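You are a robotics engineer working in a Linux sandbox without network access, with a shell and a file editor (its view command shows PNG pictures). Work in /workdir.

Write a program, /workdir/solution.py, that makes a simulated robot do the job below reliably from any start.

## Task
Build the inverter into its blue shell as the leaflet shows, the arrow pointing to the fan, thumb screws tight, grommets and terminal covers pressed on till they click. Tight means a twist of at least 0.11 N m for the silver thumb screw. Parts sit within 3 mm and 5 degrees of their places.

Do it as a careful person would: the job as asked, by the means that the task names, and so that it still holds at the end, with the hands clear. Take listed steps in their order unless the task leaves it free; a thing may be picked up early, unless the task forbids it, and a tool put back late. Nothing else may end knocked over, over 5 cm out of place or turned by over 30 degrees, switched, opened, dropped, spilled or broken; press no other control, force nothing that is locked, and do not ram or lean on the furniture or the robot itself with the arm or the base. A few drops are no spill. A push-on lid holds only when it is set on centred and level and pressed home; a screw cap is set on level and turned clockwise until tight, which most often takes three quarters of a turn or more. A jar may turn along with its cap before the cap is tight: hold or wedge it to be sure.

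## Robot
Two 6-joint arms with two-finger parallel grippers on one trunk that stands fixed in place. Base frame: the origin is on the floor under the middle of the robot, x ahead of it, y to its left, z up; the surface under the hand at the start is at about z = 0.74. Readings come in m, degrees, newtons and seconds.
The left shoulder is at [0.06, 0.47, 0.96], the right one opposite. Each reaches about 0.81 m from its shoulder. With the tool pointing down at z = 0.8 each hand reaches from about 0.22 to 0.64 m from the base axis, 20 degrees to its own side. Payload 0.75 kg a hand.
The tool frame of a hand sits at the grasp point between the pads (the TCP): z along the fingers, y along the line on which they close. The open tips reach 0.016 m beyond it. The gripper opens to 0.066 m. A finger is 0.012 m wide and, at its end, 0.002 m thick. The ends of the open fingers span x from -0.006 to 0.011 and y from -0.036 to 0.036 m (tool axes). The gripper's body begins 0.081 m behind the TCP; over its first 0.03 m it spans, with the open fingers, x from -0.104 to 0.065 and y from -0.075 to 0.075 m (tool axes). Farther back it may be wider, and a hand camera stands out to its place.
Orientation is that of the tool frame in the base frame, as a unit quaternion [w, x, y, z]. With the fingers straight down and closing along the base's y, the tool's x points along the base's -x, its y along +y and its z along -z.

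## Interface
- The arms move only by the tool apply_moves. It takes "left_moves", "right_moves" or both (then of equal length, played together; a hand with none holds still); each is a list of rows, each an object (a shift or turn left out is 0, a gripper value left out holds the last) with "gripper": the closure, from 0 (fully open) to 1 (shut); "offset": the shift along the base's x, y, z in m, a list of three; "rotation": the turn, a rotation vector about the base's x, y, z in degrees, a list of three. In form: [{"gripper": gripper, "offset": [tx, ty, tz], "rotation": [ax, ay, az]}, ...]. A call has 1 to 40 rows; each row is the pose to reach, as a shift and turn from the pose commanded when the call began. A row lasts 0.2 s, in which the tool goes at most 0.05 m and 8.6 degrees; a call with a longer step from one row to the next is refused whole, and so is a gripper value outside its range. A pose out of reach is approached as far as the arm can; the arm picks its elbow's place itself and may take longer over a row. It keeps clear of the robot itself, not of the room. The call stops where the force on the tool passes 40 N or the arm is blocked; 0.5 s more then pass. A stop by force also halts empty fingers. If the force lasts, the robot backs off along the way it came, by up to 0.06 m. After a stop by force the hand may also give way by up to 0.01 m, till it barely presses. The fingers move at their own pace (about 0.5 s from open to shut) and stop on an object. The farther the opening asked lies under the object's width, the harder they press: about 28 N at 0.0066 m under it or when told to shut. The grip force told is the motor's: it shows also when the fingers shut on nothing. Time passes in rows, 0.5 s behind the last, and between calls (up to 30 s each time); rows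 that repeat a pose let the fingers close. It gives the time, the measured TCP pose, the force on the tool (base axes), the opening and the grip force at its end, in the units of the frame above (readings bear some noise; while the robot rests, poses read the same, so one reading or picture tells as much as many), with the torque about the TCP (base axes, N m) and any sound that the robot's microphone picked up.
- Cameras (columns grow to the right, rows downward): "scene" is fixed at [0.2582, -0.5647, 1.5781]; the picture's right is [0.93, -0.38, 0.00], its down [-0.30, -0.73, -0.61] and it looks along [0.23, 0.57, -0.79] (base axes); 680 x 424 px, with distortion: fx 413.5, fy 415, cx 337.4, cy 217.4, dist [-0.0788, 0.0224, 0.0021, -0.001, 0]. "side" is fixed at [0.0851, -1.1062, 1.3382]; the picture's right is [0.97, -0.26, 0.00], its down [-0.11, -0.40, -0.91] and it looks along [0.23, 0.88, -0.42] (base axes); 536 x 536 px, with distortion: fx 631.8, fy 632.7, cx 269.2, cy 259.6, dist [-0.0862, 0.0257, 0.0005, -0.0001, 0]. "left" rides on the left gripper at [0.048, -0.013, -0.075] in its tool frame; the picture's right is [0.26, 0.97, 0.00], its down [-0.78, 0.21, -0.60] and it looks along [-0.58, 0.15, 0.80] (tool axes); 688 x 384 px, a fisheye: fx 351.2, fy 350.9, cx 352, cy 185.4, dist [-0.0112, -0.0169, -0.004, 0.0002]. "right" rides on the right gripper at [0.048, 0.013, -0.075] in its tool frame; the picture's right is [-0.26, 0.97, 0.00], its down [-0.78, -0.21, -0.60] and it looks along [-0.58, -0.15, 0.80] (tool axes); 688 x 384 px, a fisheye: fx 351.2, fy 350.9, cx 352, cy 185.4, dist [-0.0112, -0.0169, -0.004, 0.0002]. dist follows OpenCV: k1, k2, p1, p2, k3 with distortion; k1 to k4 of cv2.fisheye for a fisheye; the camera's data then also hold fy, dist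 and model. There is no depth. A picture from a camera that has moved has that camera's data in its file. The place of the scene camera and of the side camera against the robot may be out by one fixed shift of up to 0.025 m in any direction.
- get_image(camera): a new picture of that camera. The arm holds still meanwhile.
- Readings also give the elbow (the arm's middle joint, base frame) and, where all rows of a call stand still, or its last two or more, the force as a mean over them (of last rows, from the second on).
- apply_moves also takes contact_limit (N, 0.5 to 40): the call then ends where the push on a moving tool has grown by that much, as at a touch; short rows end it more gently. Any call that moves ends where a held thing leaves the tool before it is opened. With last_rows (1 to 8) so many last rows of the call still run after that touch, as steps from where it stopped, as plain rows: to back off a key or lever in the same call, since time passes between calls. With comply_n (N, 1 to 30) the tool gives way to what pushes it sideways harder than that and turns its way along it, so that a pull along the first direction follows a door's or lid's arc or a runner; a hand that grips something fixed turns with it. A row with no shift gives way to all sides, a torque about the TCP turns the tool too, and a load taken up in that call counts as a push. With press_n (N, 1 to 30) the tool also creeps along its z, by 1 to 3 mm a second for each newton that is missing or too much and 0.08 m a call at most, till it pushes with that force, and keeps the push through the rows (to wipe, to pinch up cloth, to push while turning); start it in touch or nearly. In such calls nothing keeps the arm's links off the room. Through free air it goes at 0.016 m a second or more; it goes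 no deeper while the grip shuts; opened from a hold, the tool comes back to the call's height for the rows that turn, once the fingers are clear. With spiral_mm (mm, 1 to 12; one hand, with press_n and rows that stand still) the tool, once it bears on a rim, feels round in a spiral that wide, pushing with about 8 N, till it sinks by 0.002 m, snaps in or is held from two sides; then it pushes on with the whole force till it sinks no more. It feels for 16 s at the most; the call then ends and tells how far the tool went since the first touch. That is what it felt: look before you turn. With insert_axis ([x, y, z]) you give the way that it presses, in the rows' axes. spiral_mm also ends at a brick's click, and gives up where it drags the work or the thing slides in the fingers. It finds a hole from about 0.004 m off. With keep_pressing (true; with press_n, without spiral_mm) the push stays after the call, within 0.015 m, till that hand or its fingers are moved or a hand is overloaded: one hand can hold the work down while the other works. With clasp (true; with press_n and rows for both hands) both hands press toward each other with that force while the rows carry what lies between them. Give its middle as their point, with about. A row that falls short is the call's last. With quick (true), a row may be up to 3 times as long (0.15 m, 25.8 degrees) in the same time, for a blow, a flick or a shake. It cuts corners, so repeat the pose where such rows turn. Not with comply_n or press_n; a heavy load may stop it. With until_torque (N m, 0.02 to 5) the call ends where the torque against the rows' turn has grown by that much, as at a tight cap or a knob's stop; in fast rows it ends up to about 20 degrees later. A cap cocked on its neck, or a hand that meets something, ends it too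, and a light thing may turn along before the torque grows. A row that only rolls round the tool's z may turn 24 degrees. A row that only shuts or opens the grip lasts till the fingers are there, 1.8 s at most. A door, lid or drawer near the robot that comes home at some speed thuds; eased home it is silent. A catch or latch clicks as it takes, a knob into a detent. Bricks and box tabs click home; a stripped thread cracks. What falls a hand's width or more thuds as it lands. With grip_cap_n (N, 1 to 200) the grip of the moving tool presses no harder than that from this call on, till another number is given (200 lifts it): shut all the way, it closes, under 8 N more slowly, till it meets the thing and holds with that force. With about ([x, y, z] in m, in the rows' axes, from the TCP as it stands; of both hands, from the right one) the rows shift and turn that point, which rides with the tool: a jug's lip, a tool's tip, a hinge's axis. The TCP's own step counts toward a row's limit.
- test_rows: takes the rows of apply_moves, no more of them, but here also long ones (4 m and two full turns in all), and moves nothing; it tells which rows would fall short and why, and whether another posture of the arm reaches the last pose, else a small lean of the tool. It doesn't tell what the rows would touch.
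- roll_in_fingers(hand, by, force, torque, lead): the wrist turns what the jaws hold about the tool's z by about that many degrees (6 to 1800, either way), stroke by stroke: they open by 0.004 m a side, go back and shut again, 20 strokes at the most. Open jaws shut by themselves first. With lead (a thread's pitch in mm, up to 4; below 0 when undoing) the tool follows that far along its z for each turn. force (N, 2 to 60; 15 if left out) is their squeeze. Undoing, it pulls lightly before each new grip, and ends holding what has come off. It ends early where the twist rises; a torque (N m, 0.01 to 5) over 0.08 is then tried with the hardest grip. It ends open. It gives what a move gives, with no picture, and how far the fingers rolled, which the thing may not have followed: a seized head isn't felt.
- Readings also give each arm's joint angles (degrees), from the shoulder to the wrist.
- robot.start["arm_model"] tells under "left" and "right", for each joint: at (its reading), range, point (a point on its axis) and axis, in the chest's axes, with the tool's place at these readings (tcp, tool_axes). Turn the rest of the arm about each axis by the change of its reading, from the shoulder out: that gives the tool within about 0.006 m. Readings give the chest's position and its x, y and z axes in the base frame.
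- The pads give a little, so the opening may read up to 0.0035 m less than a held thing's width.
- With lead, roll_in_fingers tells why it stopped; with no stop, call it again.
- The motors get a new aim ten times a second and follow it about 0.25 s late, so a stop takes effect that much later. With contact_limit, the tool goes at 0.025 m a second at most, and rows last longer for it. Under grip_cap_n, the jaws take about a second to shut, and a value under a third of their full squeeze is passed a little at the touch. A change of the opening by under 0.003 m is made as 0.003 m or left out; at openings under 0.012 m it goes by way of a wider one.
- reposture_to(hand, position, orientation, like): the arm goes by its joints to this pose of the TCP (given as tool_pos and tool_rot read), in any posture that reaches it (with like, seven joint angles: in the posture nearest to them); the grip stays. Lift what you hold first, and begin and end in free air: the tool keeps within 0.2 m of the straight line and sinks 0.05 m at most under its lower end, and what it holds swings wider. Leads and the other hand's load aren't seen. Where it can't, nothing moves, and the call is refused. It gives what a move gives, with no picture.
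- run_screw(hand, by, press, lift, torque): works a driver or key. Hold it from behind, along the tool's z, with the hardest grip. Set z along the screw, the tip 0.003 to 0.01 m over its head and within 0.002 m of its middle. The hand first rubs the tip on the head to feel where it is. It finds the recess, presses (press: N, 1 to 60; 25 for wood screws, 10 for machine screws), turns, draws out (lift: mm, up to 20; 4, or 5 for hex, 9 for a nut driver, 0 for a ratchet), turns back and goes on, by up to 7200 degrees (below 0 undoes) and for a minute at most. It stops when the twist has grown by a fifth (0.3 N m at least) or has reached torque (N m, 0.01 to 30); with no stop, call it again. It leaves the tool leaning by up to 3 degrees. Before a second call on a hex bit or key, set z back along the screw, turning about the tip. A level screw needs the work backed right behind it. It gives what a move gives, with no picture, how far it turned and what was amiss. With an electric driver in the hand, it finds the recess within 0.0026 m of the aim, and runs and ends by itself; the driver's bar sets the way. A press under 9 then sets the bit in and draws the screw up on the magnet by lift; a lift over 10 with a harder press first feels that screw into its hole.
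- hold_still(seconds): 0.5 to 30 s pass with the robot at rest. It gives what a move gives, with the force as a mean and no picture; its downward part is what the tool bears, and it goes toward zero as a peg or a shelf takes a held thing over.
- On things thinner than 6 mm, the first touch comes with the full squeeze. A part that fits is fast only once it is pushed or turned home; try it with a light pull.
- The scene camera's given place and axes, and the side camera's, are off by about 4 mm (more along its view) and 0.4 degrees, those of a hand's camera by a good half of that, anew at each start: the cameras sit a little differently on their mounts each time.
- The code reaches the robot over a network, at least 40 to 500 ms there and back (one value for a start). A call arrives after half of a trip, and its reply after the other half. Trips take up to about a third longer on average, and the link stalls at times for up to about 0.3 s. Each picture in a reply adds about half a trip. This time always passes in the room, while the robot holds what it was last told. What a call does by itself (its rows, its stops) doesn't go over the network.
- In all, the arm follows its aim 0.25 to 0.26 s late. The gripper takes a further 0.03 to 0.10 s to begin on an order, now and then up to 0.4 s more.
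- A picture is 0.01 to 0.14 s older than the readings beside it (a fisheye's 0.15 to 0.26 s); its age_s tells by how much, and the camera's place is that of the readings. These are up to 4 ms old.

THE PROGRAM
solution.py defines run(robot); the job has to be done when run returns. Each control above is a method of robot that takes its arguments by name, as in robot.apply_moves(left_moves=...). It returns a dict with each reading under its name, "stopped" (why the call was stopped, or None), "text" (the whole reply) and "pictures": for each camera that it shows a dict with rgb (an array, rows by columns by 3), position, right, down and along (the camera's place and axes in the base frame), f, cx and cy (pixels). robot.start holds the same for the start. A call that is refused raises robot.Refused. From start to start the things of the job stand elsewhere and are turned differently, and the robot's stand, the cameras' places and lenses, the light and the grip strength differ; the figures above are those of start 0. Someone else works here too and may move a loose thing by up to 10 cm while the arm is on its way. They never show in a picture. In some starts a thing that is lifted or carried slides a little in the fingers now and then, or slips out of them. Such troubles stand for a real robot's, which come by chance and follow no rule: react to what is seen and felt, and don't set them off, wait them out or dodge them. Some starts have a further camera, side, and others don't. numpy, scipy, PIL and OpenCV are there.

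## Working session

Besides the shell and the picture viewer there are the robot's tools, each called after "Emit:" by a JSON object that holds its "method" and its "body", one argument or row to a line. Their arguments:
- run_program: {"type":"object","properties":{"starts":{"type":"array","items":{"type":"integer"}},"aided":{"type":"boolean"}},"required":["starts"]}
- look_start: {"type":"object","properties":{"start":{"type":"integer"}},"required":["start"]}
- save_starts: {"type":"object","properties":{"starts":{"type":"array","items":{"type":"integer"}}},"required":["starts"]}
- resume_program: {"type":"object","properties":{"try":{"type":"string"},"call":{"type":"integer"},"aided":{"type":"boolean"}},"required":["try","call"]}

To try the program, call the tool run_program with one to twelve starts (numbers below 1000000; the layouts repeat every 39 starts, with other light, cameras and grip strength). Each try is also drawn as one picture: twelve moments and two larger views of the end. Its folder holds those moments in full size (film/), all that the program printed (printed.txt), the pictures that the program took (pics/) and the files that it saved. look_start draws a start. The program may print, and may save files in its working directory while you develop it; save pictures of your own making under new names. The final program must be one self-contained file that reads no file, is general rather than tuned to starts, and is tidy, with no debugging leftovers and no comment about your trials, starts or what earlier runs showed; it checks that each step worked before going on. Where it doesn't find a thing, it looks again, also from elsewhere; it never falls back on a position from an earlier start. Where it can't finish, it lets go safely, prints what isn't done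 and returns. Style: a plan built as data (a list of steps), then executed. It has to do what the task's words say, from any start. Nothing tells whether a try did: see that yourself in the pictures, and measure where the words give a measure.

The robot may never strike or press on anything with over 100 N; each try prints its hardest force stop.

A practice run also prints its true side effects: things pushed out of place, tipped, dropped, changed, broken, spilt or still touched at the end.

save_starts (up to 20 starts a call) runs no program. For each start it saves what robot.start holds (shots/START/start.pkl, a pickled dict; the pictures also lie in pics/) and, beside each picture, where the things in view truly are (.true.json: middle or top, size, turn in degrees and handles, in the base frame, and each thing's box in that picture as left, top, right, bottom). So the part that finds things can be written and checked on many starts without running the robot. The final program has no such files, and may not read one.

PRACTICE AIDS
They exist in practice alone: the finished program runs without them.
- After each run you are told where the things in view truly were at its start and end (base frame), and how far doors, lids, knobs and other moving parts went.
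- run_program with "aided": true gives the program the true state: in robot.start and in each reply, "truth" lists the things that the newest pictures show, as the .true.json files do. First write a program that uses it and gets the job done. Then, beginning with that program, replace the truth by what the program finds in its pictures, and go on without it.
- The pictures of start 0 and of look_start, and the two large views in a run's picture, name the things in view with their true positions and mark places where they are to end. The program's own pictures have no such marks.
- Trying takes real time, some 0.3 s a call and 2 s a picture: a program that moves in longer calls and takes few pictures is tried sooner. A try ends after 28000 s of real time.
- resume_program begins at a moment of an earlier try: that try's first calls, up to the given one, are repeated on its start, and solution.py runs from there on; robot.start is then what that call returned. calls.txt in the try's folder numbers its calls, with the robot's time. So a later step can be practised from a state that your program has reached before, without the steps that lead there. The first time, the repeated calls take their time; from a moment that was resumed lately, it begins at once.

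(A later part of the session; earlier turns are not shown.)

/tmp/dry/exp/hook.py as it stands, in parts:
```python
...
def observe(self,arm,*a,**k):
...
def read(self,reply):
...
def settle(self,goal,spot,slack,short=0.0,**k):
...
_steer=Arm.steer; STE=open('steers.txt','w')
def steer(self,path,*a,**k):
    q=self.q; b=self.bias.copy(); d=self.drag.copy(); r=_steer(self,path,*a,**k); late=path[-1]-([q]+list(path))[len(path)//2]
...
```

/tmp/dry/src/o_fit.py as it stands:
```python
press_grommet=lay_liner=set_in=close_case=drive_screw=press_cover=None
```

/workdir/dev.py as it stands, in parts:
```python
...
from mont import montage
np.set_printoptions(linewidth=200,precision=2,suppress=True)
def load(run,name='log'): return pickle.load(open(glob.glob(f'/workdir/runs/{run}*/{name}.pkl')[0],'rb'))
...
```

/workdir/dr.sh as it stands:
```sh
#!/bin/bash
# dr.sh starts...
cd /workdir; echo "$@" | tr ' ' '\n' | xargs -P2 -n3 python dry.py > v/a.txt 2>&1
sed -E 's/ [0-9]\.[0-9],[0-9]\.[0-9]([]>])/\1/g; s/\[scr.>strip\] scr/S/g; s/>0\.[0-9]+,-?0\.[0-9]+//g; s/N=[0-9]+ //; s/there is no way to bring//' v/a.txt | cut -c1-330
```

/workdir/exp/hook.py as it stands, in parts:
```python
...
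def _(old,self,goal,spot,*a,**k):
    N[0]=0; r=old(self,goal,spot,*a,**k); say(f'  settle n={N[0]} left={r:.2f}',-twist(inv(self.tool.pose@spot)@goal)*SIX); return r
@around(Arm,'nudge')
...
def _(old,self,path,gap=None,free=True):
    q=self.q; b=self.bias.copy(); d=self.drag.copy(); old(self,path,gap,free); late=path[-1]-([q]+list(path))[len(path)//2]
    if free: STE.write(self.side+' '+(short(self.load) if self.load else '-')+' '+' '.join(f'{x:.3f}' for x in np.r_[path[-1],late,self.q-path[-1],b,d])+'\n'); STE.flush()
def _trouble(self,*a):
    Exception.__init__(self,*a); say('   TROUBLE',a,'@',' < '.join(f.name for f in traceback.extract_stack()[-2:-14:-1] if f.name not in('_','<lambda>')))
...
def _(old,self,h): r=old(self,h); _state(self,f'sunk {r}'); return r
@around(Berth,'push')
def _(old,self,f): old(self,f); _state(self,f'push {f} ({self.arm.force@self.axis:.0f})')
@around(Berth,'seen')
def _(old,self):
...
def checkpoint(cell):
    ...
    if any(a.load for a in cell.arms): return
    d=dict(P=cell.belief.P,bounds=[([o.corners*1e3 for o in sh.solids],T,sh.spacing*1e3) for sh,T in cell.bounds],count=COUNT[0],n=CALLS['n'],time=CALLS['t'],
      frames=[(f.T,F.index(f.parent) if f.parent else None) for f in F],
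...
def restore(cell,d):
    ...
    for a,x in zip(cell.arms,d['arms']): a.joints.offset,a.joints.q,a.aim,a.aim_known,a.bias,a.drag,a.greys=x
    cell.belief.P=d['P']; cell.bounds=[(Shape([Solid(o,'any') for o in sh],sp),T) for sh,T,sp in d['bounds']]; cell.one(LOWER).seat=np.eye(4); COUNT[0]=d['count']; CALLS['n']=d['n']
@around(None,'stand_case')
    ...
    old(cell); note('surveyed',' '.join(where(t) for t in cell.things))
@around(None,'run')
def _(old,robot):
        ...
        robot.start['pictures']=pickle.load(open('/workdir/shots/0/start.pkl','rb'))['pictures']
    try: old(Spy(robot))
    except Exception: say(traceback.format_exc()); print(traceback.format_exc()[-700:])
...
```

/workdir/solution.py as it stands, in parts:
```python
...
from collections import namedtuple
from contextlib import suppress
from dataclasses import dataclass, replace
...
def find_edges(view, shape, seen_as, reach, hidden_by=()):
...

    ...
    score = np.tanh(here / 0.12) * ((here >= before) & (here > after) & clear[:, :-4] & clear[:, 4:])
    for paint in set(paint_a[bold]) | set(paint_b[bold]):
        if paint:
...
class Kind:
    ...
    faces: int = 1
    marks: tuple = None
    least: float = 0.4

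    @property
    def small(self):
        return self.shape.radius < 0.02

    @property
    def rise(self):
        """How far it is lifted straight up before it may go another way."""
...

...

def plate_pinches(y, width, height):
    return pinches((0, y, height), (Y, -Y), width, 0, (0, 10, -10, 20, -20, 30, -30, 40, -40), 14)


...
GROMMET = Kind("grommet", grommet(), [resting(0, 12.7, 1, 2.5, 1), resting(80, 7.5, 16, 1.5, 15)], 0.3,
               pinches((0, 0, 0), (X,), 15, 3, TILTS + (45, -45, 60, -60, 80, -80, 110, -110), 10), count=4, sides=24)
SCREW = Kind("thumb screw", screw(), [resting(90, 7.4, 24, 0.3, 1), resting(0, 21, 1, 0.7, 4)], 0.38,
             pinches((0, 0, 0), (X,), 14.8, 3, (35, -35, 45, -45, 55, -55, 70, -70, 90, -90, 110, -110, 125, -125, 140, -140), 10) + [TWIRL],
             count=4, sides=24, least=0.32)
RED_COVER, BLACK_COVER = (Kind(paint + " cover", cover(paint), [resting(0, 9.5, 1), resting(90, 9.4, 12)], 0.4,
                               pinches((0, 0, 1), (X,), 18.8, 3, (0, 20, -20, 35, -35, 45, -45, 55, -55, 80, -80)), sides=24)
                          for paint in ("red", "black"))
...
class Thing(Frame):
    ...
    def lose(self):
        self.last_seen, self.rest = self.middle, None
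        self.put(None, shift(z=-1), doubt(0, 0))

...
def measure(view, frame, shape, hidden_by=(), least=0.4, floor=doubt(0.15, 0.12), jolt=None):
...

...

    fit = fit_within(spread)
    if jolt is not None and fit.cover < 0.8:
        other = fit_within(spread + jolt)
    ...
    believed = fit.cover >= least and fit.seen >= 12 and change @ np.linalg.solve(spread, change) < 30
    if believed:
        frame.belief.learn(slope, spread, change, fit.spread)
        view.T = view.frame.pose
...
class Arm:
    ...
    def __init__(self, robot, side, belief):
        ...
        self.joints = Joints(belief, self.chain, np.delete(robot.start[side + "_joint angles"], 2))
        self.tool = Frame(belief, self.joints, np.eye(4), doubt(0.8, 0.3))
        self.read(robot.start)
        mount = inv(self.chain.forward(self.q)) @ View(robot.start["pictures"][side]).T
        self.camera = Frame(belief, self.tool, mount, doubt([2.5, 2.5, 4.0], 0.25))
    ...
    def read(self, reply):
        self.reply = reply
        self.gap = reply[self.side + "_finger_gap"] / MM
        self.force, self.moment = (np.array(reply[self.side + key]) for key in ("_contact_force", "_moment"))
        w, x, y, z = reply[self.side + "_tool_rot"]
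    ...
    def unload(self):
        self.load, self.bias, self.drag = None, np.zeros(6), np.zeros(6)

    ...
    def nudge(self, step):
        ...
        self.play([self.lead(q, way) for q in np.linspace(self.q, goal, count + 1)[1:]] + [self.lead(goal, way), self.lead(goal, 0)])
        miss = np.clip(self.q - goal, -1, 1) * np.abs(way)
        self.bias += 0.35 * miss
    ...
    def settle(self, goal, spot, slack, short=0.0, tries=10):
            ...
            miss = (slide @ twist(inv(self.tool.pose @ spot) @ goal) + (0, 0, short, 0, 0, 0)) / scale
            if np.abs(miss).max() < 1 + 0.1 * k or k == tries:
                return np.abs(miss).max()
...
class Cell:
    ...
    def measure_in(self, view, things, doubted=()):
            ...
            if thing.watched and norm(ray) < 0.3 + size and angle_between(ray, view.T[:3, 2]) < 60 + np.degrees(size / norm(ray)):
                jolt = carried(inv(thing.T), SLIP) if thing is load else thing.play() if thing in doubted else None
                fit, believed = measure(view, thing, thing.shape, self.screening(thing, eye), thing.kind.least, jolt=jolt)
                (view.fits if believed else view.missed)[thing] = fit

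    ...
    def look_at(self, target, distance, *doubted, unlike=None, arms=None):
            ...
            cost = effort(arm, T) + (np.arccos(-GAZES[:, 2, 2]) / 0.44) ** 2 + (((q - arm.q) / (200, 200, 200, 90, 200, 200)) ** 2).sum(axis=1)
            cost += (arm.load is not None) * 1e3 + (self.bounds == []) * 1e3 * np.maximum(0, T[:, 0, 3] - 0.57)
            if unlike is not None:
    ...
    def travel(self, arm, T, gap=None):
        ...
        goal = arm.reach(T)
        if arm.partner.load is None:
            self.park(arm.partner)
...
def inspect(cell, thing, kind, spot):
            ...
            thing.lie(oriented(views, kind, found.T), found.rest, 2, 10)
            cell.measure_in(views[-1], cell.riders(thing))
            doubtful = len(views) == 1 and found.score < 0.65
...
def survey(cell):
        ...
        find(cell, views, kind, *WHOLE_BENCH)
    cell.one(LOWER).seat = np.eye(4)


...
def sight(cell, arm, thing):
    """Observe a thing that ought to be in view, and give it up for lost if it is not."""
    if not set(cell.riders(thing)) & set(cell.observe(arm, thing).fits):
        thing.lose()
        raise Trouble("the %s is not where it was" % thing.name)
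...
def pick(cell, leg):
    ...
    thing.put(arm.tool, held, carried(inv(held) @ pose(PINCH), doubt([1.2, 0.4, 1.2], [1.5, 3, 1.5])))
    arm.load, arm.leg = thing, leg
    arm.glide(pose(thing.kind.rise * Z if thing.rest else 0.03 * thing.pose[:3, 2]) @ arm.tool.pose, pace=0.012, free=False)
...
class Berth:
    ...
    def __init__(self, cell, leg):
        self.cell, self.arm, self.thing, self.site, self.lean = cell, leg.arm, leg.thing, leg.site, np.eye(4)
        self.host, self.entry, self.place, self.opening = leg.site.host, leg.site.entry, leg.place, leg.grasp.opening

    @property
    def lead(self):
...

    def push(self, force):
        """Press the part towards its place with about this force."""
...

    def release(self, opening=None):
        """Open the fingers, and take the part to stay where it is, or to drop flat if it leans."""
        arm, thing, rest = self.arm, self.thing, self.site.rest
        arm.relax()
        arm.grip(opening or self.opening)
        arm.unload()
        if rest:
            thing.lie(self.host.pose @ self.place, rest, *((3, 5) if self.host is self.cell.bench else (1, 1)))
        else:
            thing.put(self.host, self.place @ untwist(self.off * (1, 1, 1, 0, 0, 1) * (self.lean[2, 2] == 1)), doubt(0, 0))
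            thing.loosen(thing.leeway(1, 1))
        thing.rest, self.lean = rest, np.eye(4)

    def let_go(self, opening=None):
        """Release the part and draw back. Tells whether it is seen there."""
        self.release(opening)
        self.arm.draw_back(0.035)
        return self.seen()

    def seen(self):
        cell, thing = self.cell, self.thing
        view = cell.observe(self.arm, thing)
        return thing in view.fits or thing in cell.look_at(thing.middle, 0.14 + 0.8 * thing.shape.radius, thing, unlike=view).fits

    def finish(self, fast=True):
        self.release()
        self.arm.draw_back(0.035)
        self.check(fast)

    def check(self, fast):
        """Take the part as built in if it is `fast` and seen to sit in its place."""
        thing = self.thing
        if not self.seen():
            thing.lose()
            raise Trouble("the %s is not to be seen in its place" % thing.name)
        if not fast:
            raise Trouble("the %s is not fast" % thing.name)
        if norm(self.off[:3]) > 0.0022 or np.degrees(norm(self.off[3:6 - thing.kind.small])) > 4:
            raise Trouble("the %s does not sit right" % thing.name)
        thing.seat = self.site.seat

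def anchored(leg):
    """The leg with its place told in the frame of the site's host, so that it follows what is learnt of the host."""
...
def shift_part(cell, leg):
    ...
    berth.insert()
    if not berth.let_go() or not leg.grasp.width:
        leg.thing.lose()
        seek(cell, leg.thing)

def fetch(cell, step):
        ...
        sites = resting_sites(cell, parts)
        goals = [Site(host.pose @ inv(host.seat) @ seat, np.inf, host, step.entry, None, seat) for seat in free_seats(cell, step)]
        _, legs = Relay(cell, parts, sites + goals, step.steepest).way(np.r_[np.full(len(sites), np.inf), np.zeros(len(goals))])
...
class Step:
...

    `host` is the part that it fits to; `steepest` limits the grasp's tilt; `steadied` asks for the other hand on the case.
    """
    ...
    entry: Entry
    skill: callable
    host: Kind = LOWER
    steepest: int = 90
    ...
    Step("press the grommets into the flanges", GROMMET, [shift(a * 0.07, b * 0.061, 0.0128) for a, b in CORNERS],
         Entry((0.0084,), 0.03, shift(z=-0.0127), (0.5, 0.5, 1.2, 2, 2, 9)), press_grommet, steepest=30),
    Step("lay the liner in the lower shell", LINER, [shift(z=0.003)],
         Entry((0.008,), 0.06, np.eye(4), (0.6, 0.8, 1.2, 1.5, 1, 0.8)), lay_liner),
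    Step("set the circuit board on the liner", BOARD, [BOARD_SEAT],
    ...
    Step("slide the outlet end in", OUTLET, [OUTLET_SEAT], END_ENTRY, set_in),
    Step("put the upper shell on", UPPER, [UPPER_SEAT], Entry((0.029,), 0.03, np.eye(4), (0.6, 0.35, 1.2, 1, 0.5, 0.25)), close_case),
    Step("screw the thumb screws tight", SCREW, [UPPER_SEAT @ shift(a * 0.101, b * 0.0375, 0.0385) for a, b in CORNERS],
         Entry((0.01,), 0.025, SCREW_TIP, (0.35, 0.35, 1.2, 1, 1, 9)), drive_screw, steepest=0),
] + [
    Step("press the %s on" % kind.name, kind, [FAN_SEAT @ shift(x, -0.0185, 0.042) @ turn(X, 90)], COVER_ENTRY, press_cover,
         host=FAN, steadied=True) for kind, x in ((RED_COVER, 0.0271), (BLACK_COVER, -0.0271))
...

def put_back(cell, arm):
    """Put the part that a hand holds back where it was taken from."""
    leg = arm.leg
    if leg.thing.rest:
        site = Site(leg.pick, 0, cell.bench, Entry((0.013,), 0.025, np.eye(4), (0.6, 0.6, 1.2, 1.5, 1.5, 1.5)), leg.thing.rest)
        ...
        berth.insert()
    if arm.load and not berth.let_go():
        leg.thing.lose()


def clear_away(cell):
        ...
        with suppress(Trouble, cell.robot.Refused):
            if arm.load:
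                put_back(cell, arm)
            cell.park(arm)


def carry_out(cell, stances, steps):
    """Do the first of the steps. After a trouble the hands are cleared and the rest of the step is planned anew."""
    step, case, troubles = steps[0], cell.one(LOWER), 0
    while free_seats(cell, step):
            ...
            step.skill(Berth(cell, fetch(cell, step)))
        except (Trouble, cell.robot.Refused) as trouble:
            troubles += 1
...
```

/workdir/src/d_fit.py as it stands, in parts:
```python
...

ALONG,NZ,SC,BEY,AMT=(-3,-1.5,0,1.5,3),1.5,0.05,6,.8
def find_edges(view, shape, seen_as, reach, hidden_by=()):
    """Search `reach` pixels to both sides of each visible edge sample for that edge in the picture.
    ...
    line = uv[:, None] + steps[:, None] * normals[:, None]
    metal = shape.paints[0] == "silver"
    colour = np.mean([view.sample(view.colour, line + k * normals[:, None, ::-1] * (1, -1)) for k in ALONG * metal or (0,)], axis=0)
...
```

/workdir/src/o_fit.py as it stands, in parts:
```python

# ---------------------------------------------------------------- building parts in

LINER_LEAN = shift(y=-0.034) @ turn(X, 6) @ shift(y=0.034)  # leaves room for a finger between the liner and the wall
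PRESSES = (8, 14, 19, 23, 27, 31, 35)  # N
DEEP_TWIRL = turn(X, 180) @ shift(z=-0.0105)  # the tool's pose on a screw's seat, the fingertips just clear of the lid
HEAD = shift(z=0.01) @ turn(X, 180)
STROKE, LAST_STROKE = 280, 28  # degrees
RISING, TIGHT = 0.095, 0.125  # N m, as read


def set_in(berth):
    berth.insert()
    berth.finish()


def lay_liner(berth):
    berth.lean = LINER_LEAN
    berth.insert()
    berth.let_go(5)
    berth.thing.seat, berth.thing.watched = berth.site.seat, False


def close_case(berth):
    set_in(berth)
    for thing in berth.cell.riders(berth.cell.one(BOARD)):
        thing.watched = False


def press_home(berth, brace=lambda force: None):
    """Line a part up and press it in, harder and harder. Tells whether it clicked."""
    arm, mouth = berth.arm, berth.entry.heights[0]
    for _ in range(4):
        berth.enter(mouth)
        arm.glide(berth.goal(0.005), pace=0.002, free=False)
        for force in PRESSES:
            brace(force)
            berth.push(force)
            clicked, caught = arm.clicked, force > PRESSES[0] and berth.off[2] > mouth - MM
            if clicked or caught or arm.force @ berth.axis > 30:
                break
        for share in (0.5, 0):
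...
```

```bash
cd /workdir && cat > /tmp/e.py <<'EOF'
from ed import *
sub('d_fit','ALONG,NZ,SC,BEY,AMT=(-3,-1.5,0,1.5,3),1.5,0.05,6,.8\n','')
cut('d_fit','    metal = shape.paints[0]','    for paint in set(paint_a','''    faint = shape.paints[0] == "silver"
    colour = np.mean([view.sample(view.colour, line + k * normals[:, None, ::-1] * (1, -1)) for k in ((-2, 0, 2) if faint else (0,))], axis=0)
    clear = view.sample(view.clear, line) > 0
    change = np.linalg.norm(colour[:, 2:] - colour[:, :-2], axis=2)
    before, here, after = change[:, :-2], change[:, 1:-1], change[:, 2:]
    score = np.tanh((here - 1.5 * view.grain) / 0.05 if faint else here / 0.12)
    score *= (here >= before) & (here > after) & clear[:, :-4] & clear[:, 4:]
    if faint:
        outward = (np.int8(paint_b == "") - (paint_a == ""))[:, None]
        score *= 1 - 0.6 * np.abs(outward) * view.sample(view.shows("silver"), line[:, 2:-2] + 6 * (outward * normals)[:, None]) / 255
''')
sub('e_parts','least=0.32','least=0.3')
cut('g_world','    fit = fit_within(spread)\n','    if believed:','''    def surprise(fit):
        change = twist(inv(guess) @ fit.T)
        return change @ np.linalg.solve(spread, change)

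    fit = fit_within(spread)
    if jolt is not None and (fit.cover < 0.85 or surprise(fit) > 14):
        other = fit_within(spread + jolt)
        if other.cover > max(least, fit.cover + (-0.03 if surprise(fit) > 14 else 0.08)) and other.seen > 0.7 * fit.seen:
            frame.loosen(jolt)
            fit, spread = other, spread + jolt
    believed = fit.cover >= least and fit.seen >= 12 and surprise(fit) < 30
''')
sub('g_world','frame.belief.learn(slope, spread, change, fit.spread)','frame.belief.learn(slope, spread, twist(inv(guess) @ fit.T), fit.spread)')
sub('g_world','self.last_seen, self.rest = self.middle, None','self.last_seen, self.rest, self.seat = self.middle, None, None')
sub('h_arm','''        self.tool = Frame(belief, self.joints, np.eye(4), doubt(0.8, 0.3))
''','''        self.tool = Frame(belief, self.joints, np.eye(4), doubt(0.8, 0.3))
        self.clicked = self.busy = False
''')
sub('h_arm','''        self.reply = reply
''','''        self.reply = reply
        self.clicked |= any(line.startswith("heard") and ("snap" in line or "click" in line) for line in reply["text"].splitlines())
''')
cut('h_arm','    @property\n    def clicked','    def steer','''    @property
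    def touches(self):
        """Whether something bears the hand up. Of the force's parts, only the vertical one is told well enough."""
        return self.force[2] > 7

''')
sub('h_arm','self.load, self.bias, self.drag = None, np.zeros(6), np.zeros(6)','self.load, self.busy, self.bias, self.drag = None, False, np.zeros(6), np.zeros(6)')
sub('h_arm','        if free:\n','        if free and not self.touches:\n')
sub('h_arm','miss = np.clip(self.q - goal, -1, 1) * np.abs(way)','miss = np.clip(self.q - goal, -1, 1) * np.abs(way) * (not self.touches)')
sub('h_arm','< 1 + 0.1 * k or k == tries:','< 1 + 0.1 * k or k == tries or self.touches:')
sub('i_cell','if arm.partner.load is None:','if not arm.partner.busy:')
sub('i_cell','cost += (arm.load is not None) * 1e3','cost += arm.busy * 1e3')
sub('i_cell','''                jolt = carried(inv(thing.T), SLIP) if thing is load else thing.play() if thing in doubted else None
                fit, believed = measure(view, thing, thing.shape, self.screening(thing, eye), thing.kind.least, jolt=jolt)
''','''                jolt = carried(inv(thing.T), SLIP) if thing is load else thing.play() if thing in doubted or thing.kind is LOWER else None
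                least = thing.kind.least + (0.15 if jolt is None and thing.kind.small else 0)
                fit, believed = measure(view, thing, thing.shape, self.screening(thing, eye), least, jolt=jolt)
''')
sub('k_survey','cell.measure_in(views[-1], cell.riders(thing))','cell.measure_in(views[-1], cell.riders(thing), [thing])')
sub('k_survey','''    cell.one(LOWER).seat = np.eye(4)
''','')
sub('n_skill','host.pose @ inv(host.seat) @ seat','host.pose @ (seat if host.kind is LOWER else inv(host.seat) @ seat)')
sub('n_skill','arm.load, arm.leg = thing, leg','arm.load, arm.leg, arm.busy = thing, leg, True')
cut('n_skill','    def push(self, force):','def anchored','''    def release(self, opening=None):
        """Open the fingers, and take the part to stay where it is, or to drop flat if it leans."""
        arm, thing, rest = self.arm, self.thing, self.site.rest
        arm.relax()
        arm.grip(opening or self.opening)
        arm.unload()
        if rest:
            thing.lie(self.host.pose @ self.place, rest, *((3, 5) if self.host is self.cell.bench else (1, 1)))
        elif thing.kind.small:
            thing.put(self.host, self.place @ shift(z=max(self.off[2], 0)), doubt([0.3, 0.3, 2], [2, 2, 0]))
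        else:
            thing.put(self.host, self.place @ untwist(self.off * (1, 1, 1, 0, 0, 1) * (self.lean[2, 2] == 1)), doubt(1, 1))
        thing.rest, thing.seat, self.lean = rest, self.site.seat, np.eye(4)
        self.cell.one(LOWER).loosen(self.cell.one(LOWER).leeway([0.7, 0.7, 0], [0, 0, 0.4]))

    def let_go(self, opening=None):
        self.release(opening)
        self.arm.draw_back(0.035)

    def seen(self):
        """Whether the part shows where it was let go, from here or else from another side."""
        cell, thing = self.cell, self.thing
        view = cell.observe(self.arm, thing)
        return thing in view.fits or thing in cell.look_at(thing.middle, 0.14 + 0.8 * thing.shape.radius, thing, unlike=view).fits

    def confirm(self):
        if not self.seen():
            self.thing.lose()
            raise Trouble("the %s is not to be seen in its place" % self.thing.name)

    @property
    def home(self):
        """Whether the part is believed to sit in its place."""
        if self.thing.kind.small:
            return abs(self.off[2]) < 0.0013
        return norm(self.off[:3]) < 0.0022 and np.degrees(norm(self.off[3:])) < 4


''')
sub('n_skill','''    if not berth.let_go() or not leg.grasp.width:
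''','''    berth.let_go()
    if leg.site.rest.lying or not berth.seen():
''')
sub('n_skill','''    if not set(cell.riders(thing)) & set(cell.observe(arm, thing).fits):
''','''    view = cell.observe(arm, thing)
    glinting = thing.kind is SCREW and thing.rest is SCREW.rests[0] and Chart(thing.pose[:3, 3], 0.005, MM).share([view], "silver").mean() > 0.5
    if not (glinting or set(cell.riders(thing)) & set(view.fits)):
''')
sub('e_parts','''def plate_pinches''','''def pokes(top, tilts):
    """Poses in which the shut fingertips bear on the middle of a round part's end, `top` mm up its z."""
    ways = [turn(X, 180) @ turn(axis, tilt) for tilt in tilts for axis in (X, Y) if (axis is Y or 0 < tilt <= 60)]
    return [Grasp(shift(z=top * MM) @ R @ pose(np.sign(R[2, :3].round(3)) * (5, 1.8, 0) * MM - PINCH), 0, 0, 0) for R in ways]


def plate_pinches''')
sub('e_parts','''    marks: tuple = None
''','''    marks: tuple = None
    pokes: list = ()
''')
sub('e_parts','110, -110), 10), count=4, sides=24)','110, -110), 10), count=4, sides=24,\n               pokes=pokes(4.3, (0, 20, -20, 35, -35)))')
sub('e_parts','55, -55, 80, -80)), sides=24)','55, -55, 80, -80)), sides=24,\n                               pokes=pokes(9.5, (20, -20, 40, -40, 60, -60, -75)))')
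sub('a_geom','from contextlib import suppress','from contextlib import contextmanager, suppress')
open('src/o_fit.py','w').write('''

# ---------------------------------------------------------------- building parts in

LINER_LEAN = shift(y=-0.034) @ turn(X, 6) @ shift(y=0.034)  # leaves room for a finger between the liner and the wall
GRIP_PUSH, POKE_PUSH = 25, 50  # N, as asked for; a part slips in the fingers beyond the first
DEEP_TWIRL = turn(X, 180) @ shift(z=-0.0105)  # the tool's pose on a screw's seat, the fingertips just clear of the lid
HEAD = shift(z=0.01) @ turn(X, 180)
STROKE, LAST_STROKE = 280, 28  # degrees
RISING, TIGHT = 0.095, 0.125  # N m, as read


def set_in(berth):
    berth.insert()
    berth.let_go()


def check_fit(berth):
    """A part that does not sit right counts as loose again."""
    berth.confirm()
    if not berth.home:
        berth.thing.seat = None
        raise Trouble("the %s does not sit right" % berth.thing.name)


def lay_liner(berth):
    berth.lean = LINER_LEAN
    berth.insert()
    berth.let_go(5)


def check_liner(berth):
    berth.thing.watched = False


def check_lid(berth):
    check_fit(berth)
    for thing in berth.cell.riders(berth.cell.one(BOARD)):
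        thing.watched = False


# ---- push fits

@contextmanager
def steadied(berth, T, gap):
    """Have the other hand hold the case by its fins if a push from the tool pose T would slide it. Yields how to brace it."""
    cell, helper, case = berth.cell, berth.arm.partner, berth.cell.one(LOWER)
    if berth.axis[2] > 0.9:
        yield lambda force: None
        return
    scenery = cell.scenery() + [(shape, T) for shape, _ in hand(gap)]
    costs = reach_costs(cell, FIN_GRASPS, case.pose)[cell.arms.index(helper)] + [crowding(g, case.pose, scenery) for g in FIN_GRASPS]
    if np.isinf(costs.min()):
        raise Trouble("the %s hand cannot hold the case" % helper.side)
    grasp = FIN_GRASPS[costs.argmin()]
    close_in(cell, Leg(case, helper, grasp, case.pose, None, None))
    try:
        hold = helper.lead(helper.q, 0)
        yield lambda force: helper.play([hold + helper.yielding(0.8 * force * berth.axis - min(force, 10) * Z, PINCH)] * 2)
    finally:
        helper.relax()
        helper.grip(grasp.opening)
        helper.draw_back(0.04)


def press(berth, home, point, most, brace, highest=np.inf):
    """Push a point of the tool towards where it is in the pose `home`, harder and harder, until the part clicks.

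    Tells whether it got below the height `highest`; if a light push does not do that, no harder one is tried.
    """
    arm, axis = berth.arm, berth.axis

    def height():
        return axis @ (apply(arm.tool.pose, point) - apply(home, point))

    def push(force):
        arm.play([arm.lead(arm.reach(pose(height() * axis) @ home), 0) + arm.yielding(-force * axis, point)] * 3)

    arm.clicked = arm.partner.clicked = False
    with suppress(Stopped):
        for force in (8, *range(15, most + 1, 5)):
            brace(force)
            push(force)
            entered = height() < highest
            if arm.clicked or arm.partner.clicked or (force > 8 and not entered) or norm(arm.force) > 35:
                break
        for share in (0.5, 0):
            push(share * force)
            brace(share * force)
    berth.clicked = arm.clicked or arm.partner.clicked
    return berth.clicked or height() < highest


def push_on(berth):
    """Line a part up, and push it on as far as the grip can."""
    mouth = berth.entry.heights[0]
    berth.approach()
    with steadied(berth, berth.goal(0), berth.opening) as brace:
        for _ in range(4):
            berth.enter(mouth)
            berth.arm.glide(berth.goal(0.005), pace=0.002, free=False)
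            if press(berth, berth.goal(0), berth.lead[:3, 3], GRIP_PUSH, brace, mouth - MM):
                berth.release()
                break
            berth.back_out()
        else:
            raise Trouble("the %s does not go in" % berth.thing.name)
    berth.arm.draw_back(0.035)


def poke(berth):
    """Press on a part's end with the shut fingertips."""
    cell, thing = berth.cell, berth.thing
    places, ways = thing.kind.alike(berth.place), thing.kind.pokes
    costs = reach_costs(cell, ways, berth.host.pose @ places)
    costs[:, 1 - cell.arms.index(berth.arm)] += 1 if berth.axis[2] > 0.9 else np.inf
    for k, side, way in np.argwhere(costs < costs.min() + 3):
        costs[k, side, way] += crowding(ways[way], berth.host.pose @ places[k], cell.scenery([thing]), 0.02 * berth.axis)
    k, side, way = np.unravel_index(costs.argmin(), costs.shape)
    arm, home = cell.arms[side], places[k] @ ways[way].T
    spot = inv(ways[way].T) @ shift(z=thing.kind.shape.high[2])

    def goal(short):
        return pose((berth.off[2] + short) * berth.axis) @ berth.host.pose @ home

    berth.arm, arm.busy = arm, True
    cell.travel(arm, goal(0.012) @ shift(z=-0.02), 0)
    with steadied(berth, goal(0), 0) as brace:
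        sight(cell, arm, thing)
        arm.glide(goal(0.006), pace=0.012)
        cell.observe(arm, thing)
        arm.settle(goal(0) @ spot, spot, (1, 1, 1.2, 3, 3, 9), SHORT, tries=5)
        arm.advance(spot, SHORT + MM)
        press(berth, berth.host.pose @ home, spot[:3, 3], POKE_PUSH, brace)
        arm.glide(pose(0.015 * berth.axis) @ arm.tool.pose, pace=0.006, free=False)
    thing.loosen(doubt([0, 0, 4], 0))
    arm.unload()
    arm.draw_back(0.03)
    arm.grip(30)


def press_home(berth):
    """A part is home once it has clicked, or if the hardest push has left it in its place."""
    if not berth.clicked:
        poke(berth)
    if berth.clicked:
        berth.thing.put(berth.host, berth.place, doubt(0.3, [1, 1, 0]))
    berth.confirm()
    if not (berth.clicked or berth.home):
        raise Trouble("the %s has not clicked" % berth.thing.name)


# ---- screws

def wind(arm, angle, press, limit):
    """Turn what the fingers hold clockwise, pressing down, until the twist passes a limit. Returns the highest twist."""
    start, most = arm.lead(arm.q, 0) + arm.yielding(-press * Z, PINCH), 0.0
    arm.play([start] * 2)
    for turned in np.linspace(0, angle, 8)[1:]:
        arm.play([start + arm.clockwise * turned] * 2)
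        most = max(most, arm.moment[2])
        if most > limit:
            break
    return most


def take_head(berth, angle):
    """Wind the open hand back for a stroke, centre it on the screw and shut it."""
    arm = berth.arm
    arm.steer(spaced(arm, [arm.q, np.r_[arm.q[:5], -arm.chain.sense * angle / 2]]), free=False)
    if berth.thing not in berth.cell.observe(arm, berth.thing).fits:
        raise Trouble("the thumb screw is not to be seen in its hole")
    seat = berth.host.pose @ berth.place @ shift(*berth.off[:2])
    goal = seat @ turn(Z, heading((inv(seat) @ arm.tool.pose)[:3, 0])) @ DEEP_TWIRL
    arm.settle(goal @ HEAD, HEAD, (0.6, 0.6, 0.6, 1.2, 1.2, 10), tries=6)
    arm.grip(0)
    if not holds(arm, TWIRL):
        raise Trouble("the fingers did not shut on the thumb screw")


def start_screw(berth):
    """Put a screw into its post and give it a first turn."""
    arm = berth.arm
    berth.place = berth.place @ turn(Z, STROKE / 2 + arm.chain.sense * arm.reach(berth.goal(0))[5])
    berth.insert(0.0045)
    wind(arm, STROKE, 6, RISING)
    berth.release()


def tighten(berth):
    """Turn a screw, stroke by stroke, until it has stood a firm twist several times running."""
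    arm, firm = berth.arm, 0
    over = berth.host.pose @ berth.place @ turn(Z, -STROKE / 2) @ DEEP_TWIRL
    if gap_between(over, arm.tool.pose)[0] > 0.012:
        berth.cell.travel(arm, over @ shift(z=-0.035), TWIRL.opening)
        sight(berth.cell, arm, berth.thing)
        arm.glide(berth.host.pose @ berth.place @ turn(Z, -STROKE / 2) @ DEEP_TWIRL @ shift(z=-0.003), pace=0.006)
    try:
        for _ in range(30):
            angle, limit = (LAST_STROKE, np.inf) if firm else (STROKE, RISING)
            take_head(berth, angle)
            with suppress(Stopped):
                firm = firm + 1 if wind(arm, angle, 2, limit) > min(limit, TIGHT) else 0
            arm.relax()
            arm.grip(TWIRL.opening)
            if firm > 3:
                break
    finally:
        arm.grip(TWIRL.opening)
        arm.draw_back(0.035)
    berth.confirm()
    if firm <= 3 or not berth.home:
        raise Trouble("the thumb screw is not tight")
''')
sub('n_skill','''        self.host, self.entry, self.place, self.opening = leg.site.host, leg.site.entry, leg.place, leg.grasp.opening
''','''        self.host, self.entry, self.place, self.opening = leg.site.host, leg.site.entry, leg.place, leg.grasp.opening
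        self.clicked = False
''')
sub('p_plan','''    skill: callable
''','''    put: callable
    secure: callable
''')
sub('p_plan','''    `host` is the part''','''    `put` gets the held part into its seat; `secure` makes it fast and checks it.
    `host` is the part''')
sub('p_plan','press_grommet,','push_on, press_home,')
sub('p_plan','lay_liner)','lay_liner, check_liner)')
sub('p_plan','set_in','set_in, check_fit',9)
sub('p_plan','Entry((0.029,), 0.03, np.eye(4), (0.6, 0.35, 1.2, 1, 0.5, 0.25)), close_case)','\n         Entry((0.029,), 0.03, np.eye(4), (0.6, 0.35, 1.2, 1, 0.5, 0.25)), set_in, check_lid)')
sub('p_plan','[UPPER_SEAT], \n','[UPPER_SEAT],\n')
sub('p_plan','drive_screw,','start_screw, tighten,')
sub('p_plan','press_cover,','push_on, press_home,')
sub('q_run','''    if arm.load and not berth.let_go():
        leg.thing.lose()
''','''    if arm.load:
        berth.let_go()
        berth.confirm()
''')
sub('q_run','''                put_back(cell, arm)
            cell.park(arm)''','''                put_back(cell, arm)
        with suppress(Trouble, cell.robot.Refused):
            arm.busy = arm.load is not None
            cell.park(arm)''')
cut('q_run','    step, case, troubles =','        except (Trouble','''    step, case, berth, troubles = steps[0], cell.one(LOWER), None, 0
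    while berth or free_seats(cell, step):
        try:
            if troubles and not case.lost:
                cell.look_at(case.middle, 0.25)
            for thing in cell.things:
                if thing.lost and thing.kind not in (RACK, STAND):
                    seek(cell, thing)
            if berth is None or berth.thing.seat is None:
                stand_case(cell, stances, steps)
                berth = Berth(cell, fetch(cell, step))
                step.put(berth)
            step.secure(berth)
            berth = None
''')
# hook
H='exp/hook.py'
cut(H,"@around(Berth,'push')","@around(Berth,'seen')",'''@around(None,'press')
def _(old,b,home,point,most,*a):
    arm=b.arm; play=arm.play; row=[]
    def spy(*a,**k):
        try: play(*a,**k)
        finally: row.append(f'{arm.force@b.axis:.0f}/{norm(arm.force):.0f}:{1e3*b.axis@(apply(arm.tool.pose,point)-apply(home,point)):.1f}')
    arm.play=spy
    try: return old(b,home,point,most,*a)
    finally: del arm.play; say('  press',most,' '.join(row),b.clicked)
@around(None,'poke')
def _(old,b): note('poke',short(b.thing)); old(b)
''')
sub(H,"cell.one(LOWER).seat=np.eye(4); ","")
sub(H,"say(f'  settle n={N[0]} left={r:.2f}',-twist(inv(self.tool.pose@spot)@goal)*SIX)","say(f' s n={N[0]} left={r:.2f}',-twist(inv(self.tool.pose@spot)@goal)*SIX)")
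sub(H,"precision=2","precision=1")
sub(H,"@around(None,'run')","""SKIP=eval(open('/workdir/exp/skip.txt').read())
@around(None,'carry_out')
def _(old,cell,stances,steps):
    if steps[0].kind.name in MINE: return
    old(cell,stances,steps)
MINE=[]
@around(None,'run')""")
sub(H,"    try: old(Spy(robot))","""    else:
        for s,names in SKIP.items():
            if norm(np.subtract(pickle.load(open(f'/workdir/shots/{s}/start.pkl','rb'))['left_tool_pos'],robot.start['left_tool_pos']))<1e-3: MINE.extend(names)
    if RESUME[0]: MINE.extend(RESUME[0].get('skip',[]))
    try: old(Spy(robot))""")
sub(H,"count=COUNT[0],","count=COUNT[0],skip=MINE,")
open('exp/skip.txt','w').write("{9:['grommet'],27:['grommet']}")
open('lg.sh','w').write('''#!/bin/bash
# lg.sh RUN [from-pattern] [n]: compact log
grep -v "^ o\\|^ s \\|CHECKP\\|plan$\\|  match\\|  fit\\|  search\\|inspect" runs/$1*/log.txt | awk -v p="${2:-surveyed}" '$0~p{f=1} f' | sed -E 's/ +/ /g; s/\\[ /[/g; s/\\. / /g; s/\\.\\]/]/g; s/ cpu=[0-9]+//; s/ q \\[.*//; s/ < (carry_out|run|<module>).*//; s/: the force on the tool.*one//; s/\\.0 t/ t/g' | cut -c1-${W:-200} | head -${3:-200}
''')
EOF
PYTHONPATH=. python /tmp/e.py; chmod +x lg.sh; python build.py exp/hook.py; python -m pyflakes solution.py 2>/dev/null | head; python - <<'EOF'
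from dev import *
for g in GROMMET.pokes+RED_COVER.pokes:
    c=apply(g.T,fingers(0).solids[0].corners[:4]); d=apply(g.T,fingers(0).solids[1].corners[:4]); a=np.vstack([c,d]); lo=a[a[:,2]<a[:,2].min()+1e-5].mean(0)*1e3
    allc=apply(g.T,fingers(0).corners)
    print(steepness(g),lo,round(allc[:,2].min()*1e3,1),end=' | ')
EOF
python see.py 029_start3 10 11 12 13 14 15 z=.7
```

```text
2693 lines
0 [0.05 0.   4.3 ] 4.3 | 20 [0.05 0.   4.3 ] 4.3 | 20 [0.09 0.   4.33] 4.3 | 20 [0.  0.  4.3] 4.3 | 35 [0.05 0.   4.3 ] 4.3 | 35 [0.08 0.   4.36] 4.4 | 35 [0.  0.  4.3] 4.3 | 20 [0.05 0.   9.5 ] 9.5 | 20 [0.09 0.   9.53] 9.5 | 20 [0.  0.  9.5] 9.5 | 40 [0.05 0.   9.5 ] 9.5 | 40 [0.08 0.   9.56] 9.6 | 40 [0.  0.  9.5] 9.5 | 60 [0.05 0.   9.5 ] 9.5 | 60 [0.05 0.   9.59] 9.6 | 60 [0.  0.  9.5] 9.5 | 75 [0.  0.  9.5] 4.6 | 
```

View /workdir/v/see.png

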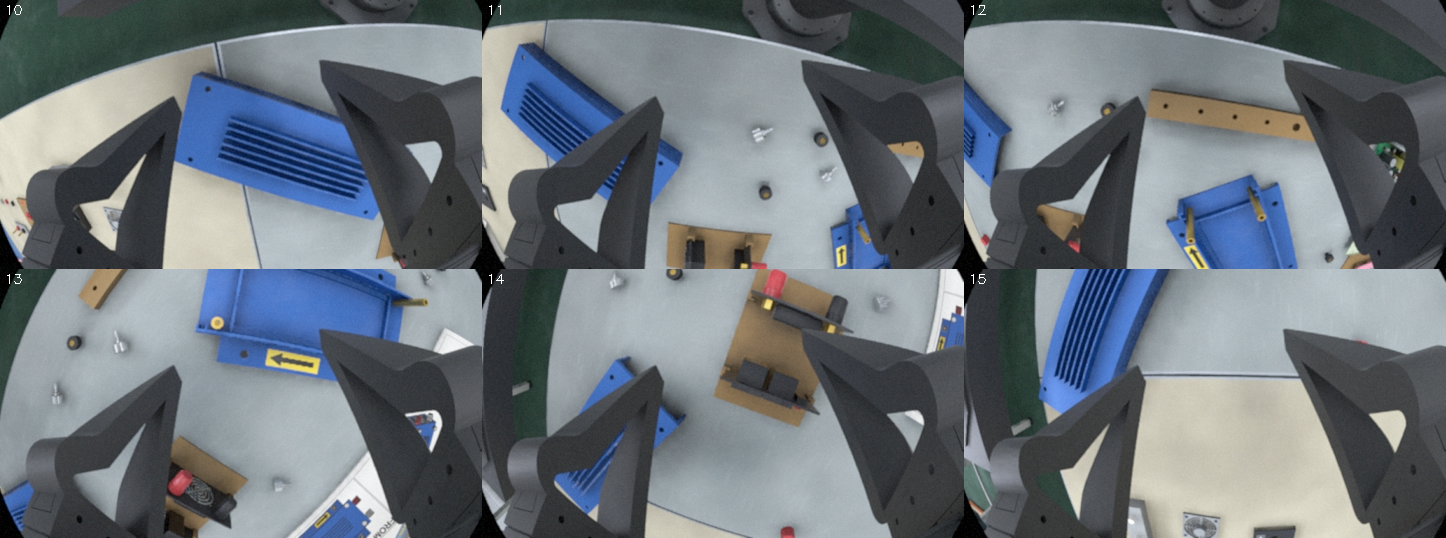

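```bash
cd /workdir && wc -l src/*.py && cat src/k_survey.py
```

```text
   124 src/a_geom.py
   112 src/b_model.py
   124 src/c_view.py
    96 src/d_fit.py
   256 src/e_parts.py
    58 src/f_arm.py
   162 src/g_world.py
   230 src/h_arm.py
   176 src/i_cell.py
   142 src/j_find.py
   117 src/k_survey.py
   156 src/l_ways.py
   177 src/m_stance.py
   257 src/n_skill.py
   213 src/o_fit.py
    53 src/p_plan.py
    65 src/q_run.py
  2518 total


# ---------------------------------------------------------------- looking over the bench

TOUR = [(0.28, 0.46), (0.28, 0.26), (0.28, 0.06), (0.47, 0.06), (0.47, 0.26), (0.47, 0.46), (0.65, 0.4), (0.65, 0.22), (0.63, 0.04)]
WHOLE_BENCH = (0.48, 0.0), (0.31, 0.58)


def calibrate(cell):
    """Find how each camera sits on its hand, and park the arms."""
    for arm in cell.arms:
        seen = arm.sight_fingers(cell.robot.start["pictures"][arm.side])
        arm.swing_to(PARKED)
        if not (seen or arm.sight_fingers(arm.picture())):
            raise Trouble("the %s camera does not show its fingers" % arm.side)


def tour(cell):
    """Pictures of the whole bench, from each hand over its own half."""
    views = []
    for arm, (x, y) in itertools.product(cell.arms, TOUR):
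        with suppress(Blind):
            views.append(cell.look_at((x, -y * arm.chain.sense, TABLE), 0.25, arms=[arm]))
    return views


def revisit(cell, views, things):
    """Measure things in earlier pictures, which also tells better where those were taken from."""
    present = [arm.reply for arm in cell.arms]
    for view in views:
        view.arm.read(view.reply)
        cell.measure_in(view, things)
    for arm, reply in zip(cell.arms, present):
        arm.read(reply)
    for view in views:
        view.T = view.arm.chain.forward(view.q + view.arm.joints.offset) @ view.arm.camera.T


def known(cell, kind):
    """What is not to be mistaken for a kind of thing: all that has been found, but for what it may lie on."""
    under = cell.all(STRIP) if kind.small else cell.all(STAND) if kind in (LINER, PAD) else cell.all(RACK) if kind in (FAN, OUTLET) else []
    return cell.scenery(under)[:-1] + cell.bounds[:1]


def oriented(views, kind, T):
    """A pose or its reverse, whichever the pictures show the thing's marks for."""
    def marks(T):
        places, half, paint = kind.marks
        return sum(Chart(p, half * MM, MM).share(views, paint).mean() for p in apply(T, np.array(places) * MM))

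    return max(spins(T, 2), key=marks) if kind.marks else T


def inspect(cell, thing, kind, spot):
    """Look closely whether a lost thing lies at a spot, and how; from another side too if one picture leaves doubt."""
    views, strip = [], cell.one(STRIP)
    rests = thing.kind.rests if strip.shape.depth(apply(inv(strip.pose), [spot]))[0] < 0 else kind.rests
    with suppress(Blind):
        while len(views) < 2:
            views.append(cell.look_at(spot, 0.14 + 0.8 * kind.shape.radius, unlike=views[0] if views else None))
            found = match(views, kind.shape, rests, spot, known(cell, thing.kind))
            if found is None or found.score < kind.sure:
                continue
            thing.lie(oriented(views, kind, found.T), found.rest, 2, 10)
            cell.measure_in(views[-1], cell.riders(thing), [thing])
            doubtful = len(views) == 1 and found.score < 0.65
            if max([fit.cover for fit in views[-1].fits.values()], default=0) > kind.least + (0.3 if doubtful else 0.1):
                return
            thing.lose()


def find(cell, views, kind, centre, half):
    """Look for the lost things of a kind in an area of some pictures. Tells whether all have been found."""
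    lost = [t for t in cell.all(kind) if t.lost]
    solids = [Solid(apply(inv(lost[0].pose) @ t.pose, s.corners) / MM, s.paint) for t in cell.riders(lost[0]) for s in t.shape.solids]
    whole = replace(kind, shape=Shape(solids), rests=kind.rests[:1] if kind is SCREW else kind.rests)
    for found in search(views, whole, centre, half, known(cell, kind), len(lost)):
        if lost and found.score > kind.sure / 2:
            inspect(cell, lost[0], whole, apply(found.T, kind.shape.middle))
            lost = [t for t in lost if t.lost]
    return not lost


def seek(cell, thing):
    """Find a lost thing again: near where it was last seen, or else anywhere on the bench."""
    views = []
    with suppress(Blind):
        while thing.last_seen is not None and len(views) < 2:
            spot = np.r_[thing.last_seen[:2], TABLE]
            views.append(cell.look_at(spot, 0.26, unlike=views[0] if views else None))
            if find(cell, views, thing.kind, spot, 0.13):
                return
    find(cell, views + tour(cell), thing.kind, *WHOLE_BENCH)
    if thing.lost:
        raise Trouble("the %s is nowhere to be seen" % thing.name)


def survey(cell):
    """Find all things: the large ones, by which the cameras are placed, then the small ones."""
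    views = tour(cell)
    for kinds in ((LOWER, UPPER, LINER), (BOARD, FAN, OUTLET, RACK, STAND, STRIP)):
        cell.bounds = find_bounds(views)
        things = [cell.add(kind) for kind in kinds]
        for thing in things:
            held = {RACK: FAN, STAND: LINER}.get(thing.kind)
            area = (cell.one(held).middle, 0.08) if held else WHOLE_BENCH
            for found in search(views, thing.kind, *area, known(cell, thing.kind))[:1]:
                if found.score > thing.kind.sure:
                    thing.lie(oriented(views, thing.kind, found.T), found.rest, 10, 5)
        revisit(cell, views, things)
        for thing in things:
            if not (thing.lost or thing.kind in (RACK, STAND) or any(thing in view.fits for view in views)):
                thing.lose()
    for kind in (PAD, RED_COVER, BLACK_COVER, GROMMET, SCREW):
        for _ in range(kind.count):
            cell.add(kind)
        find(cell, views, kind, *WHOLE_BENCH)
```

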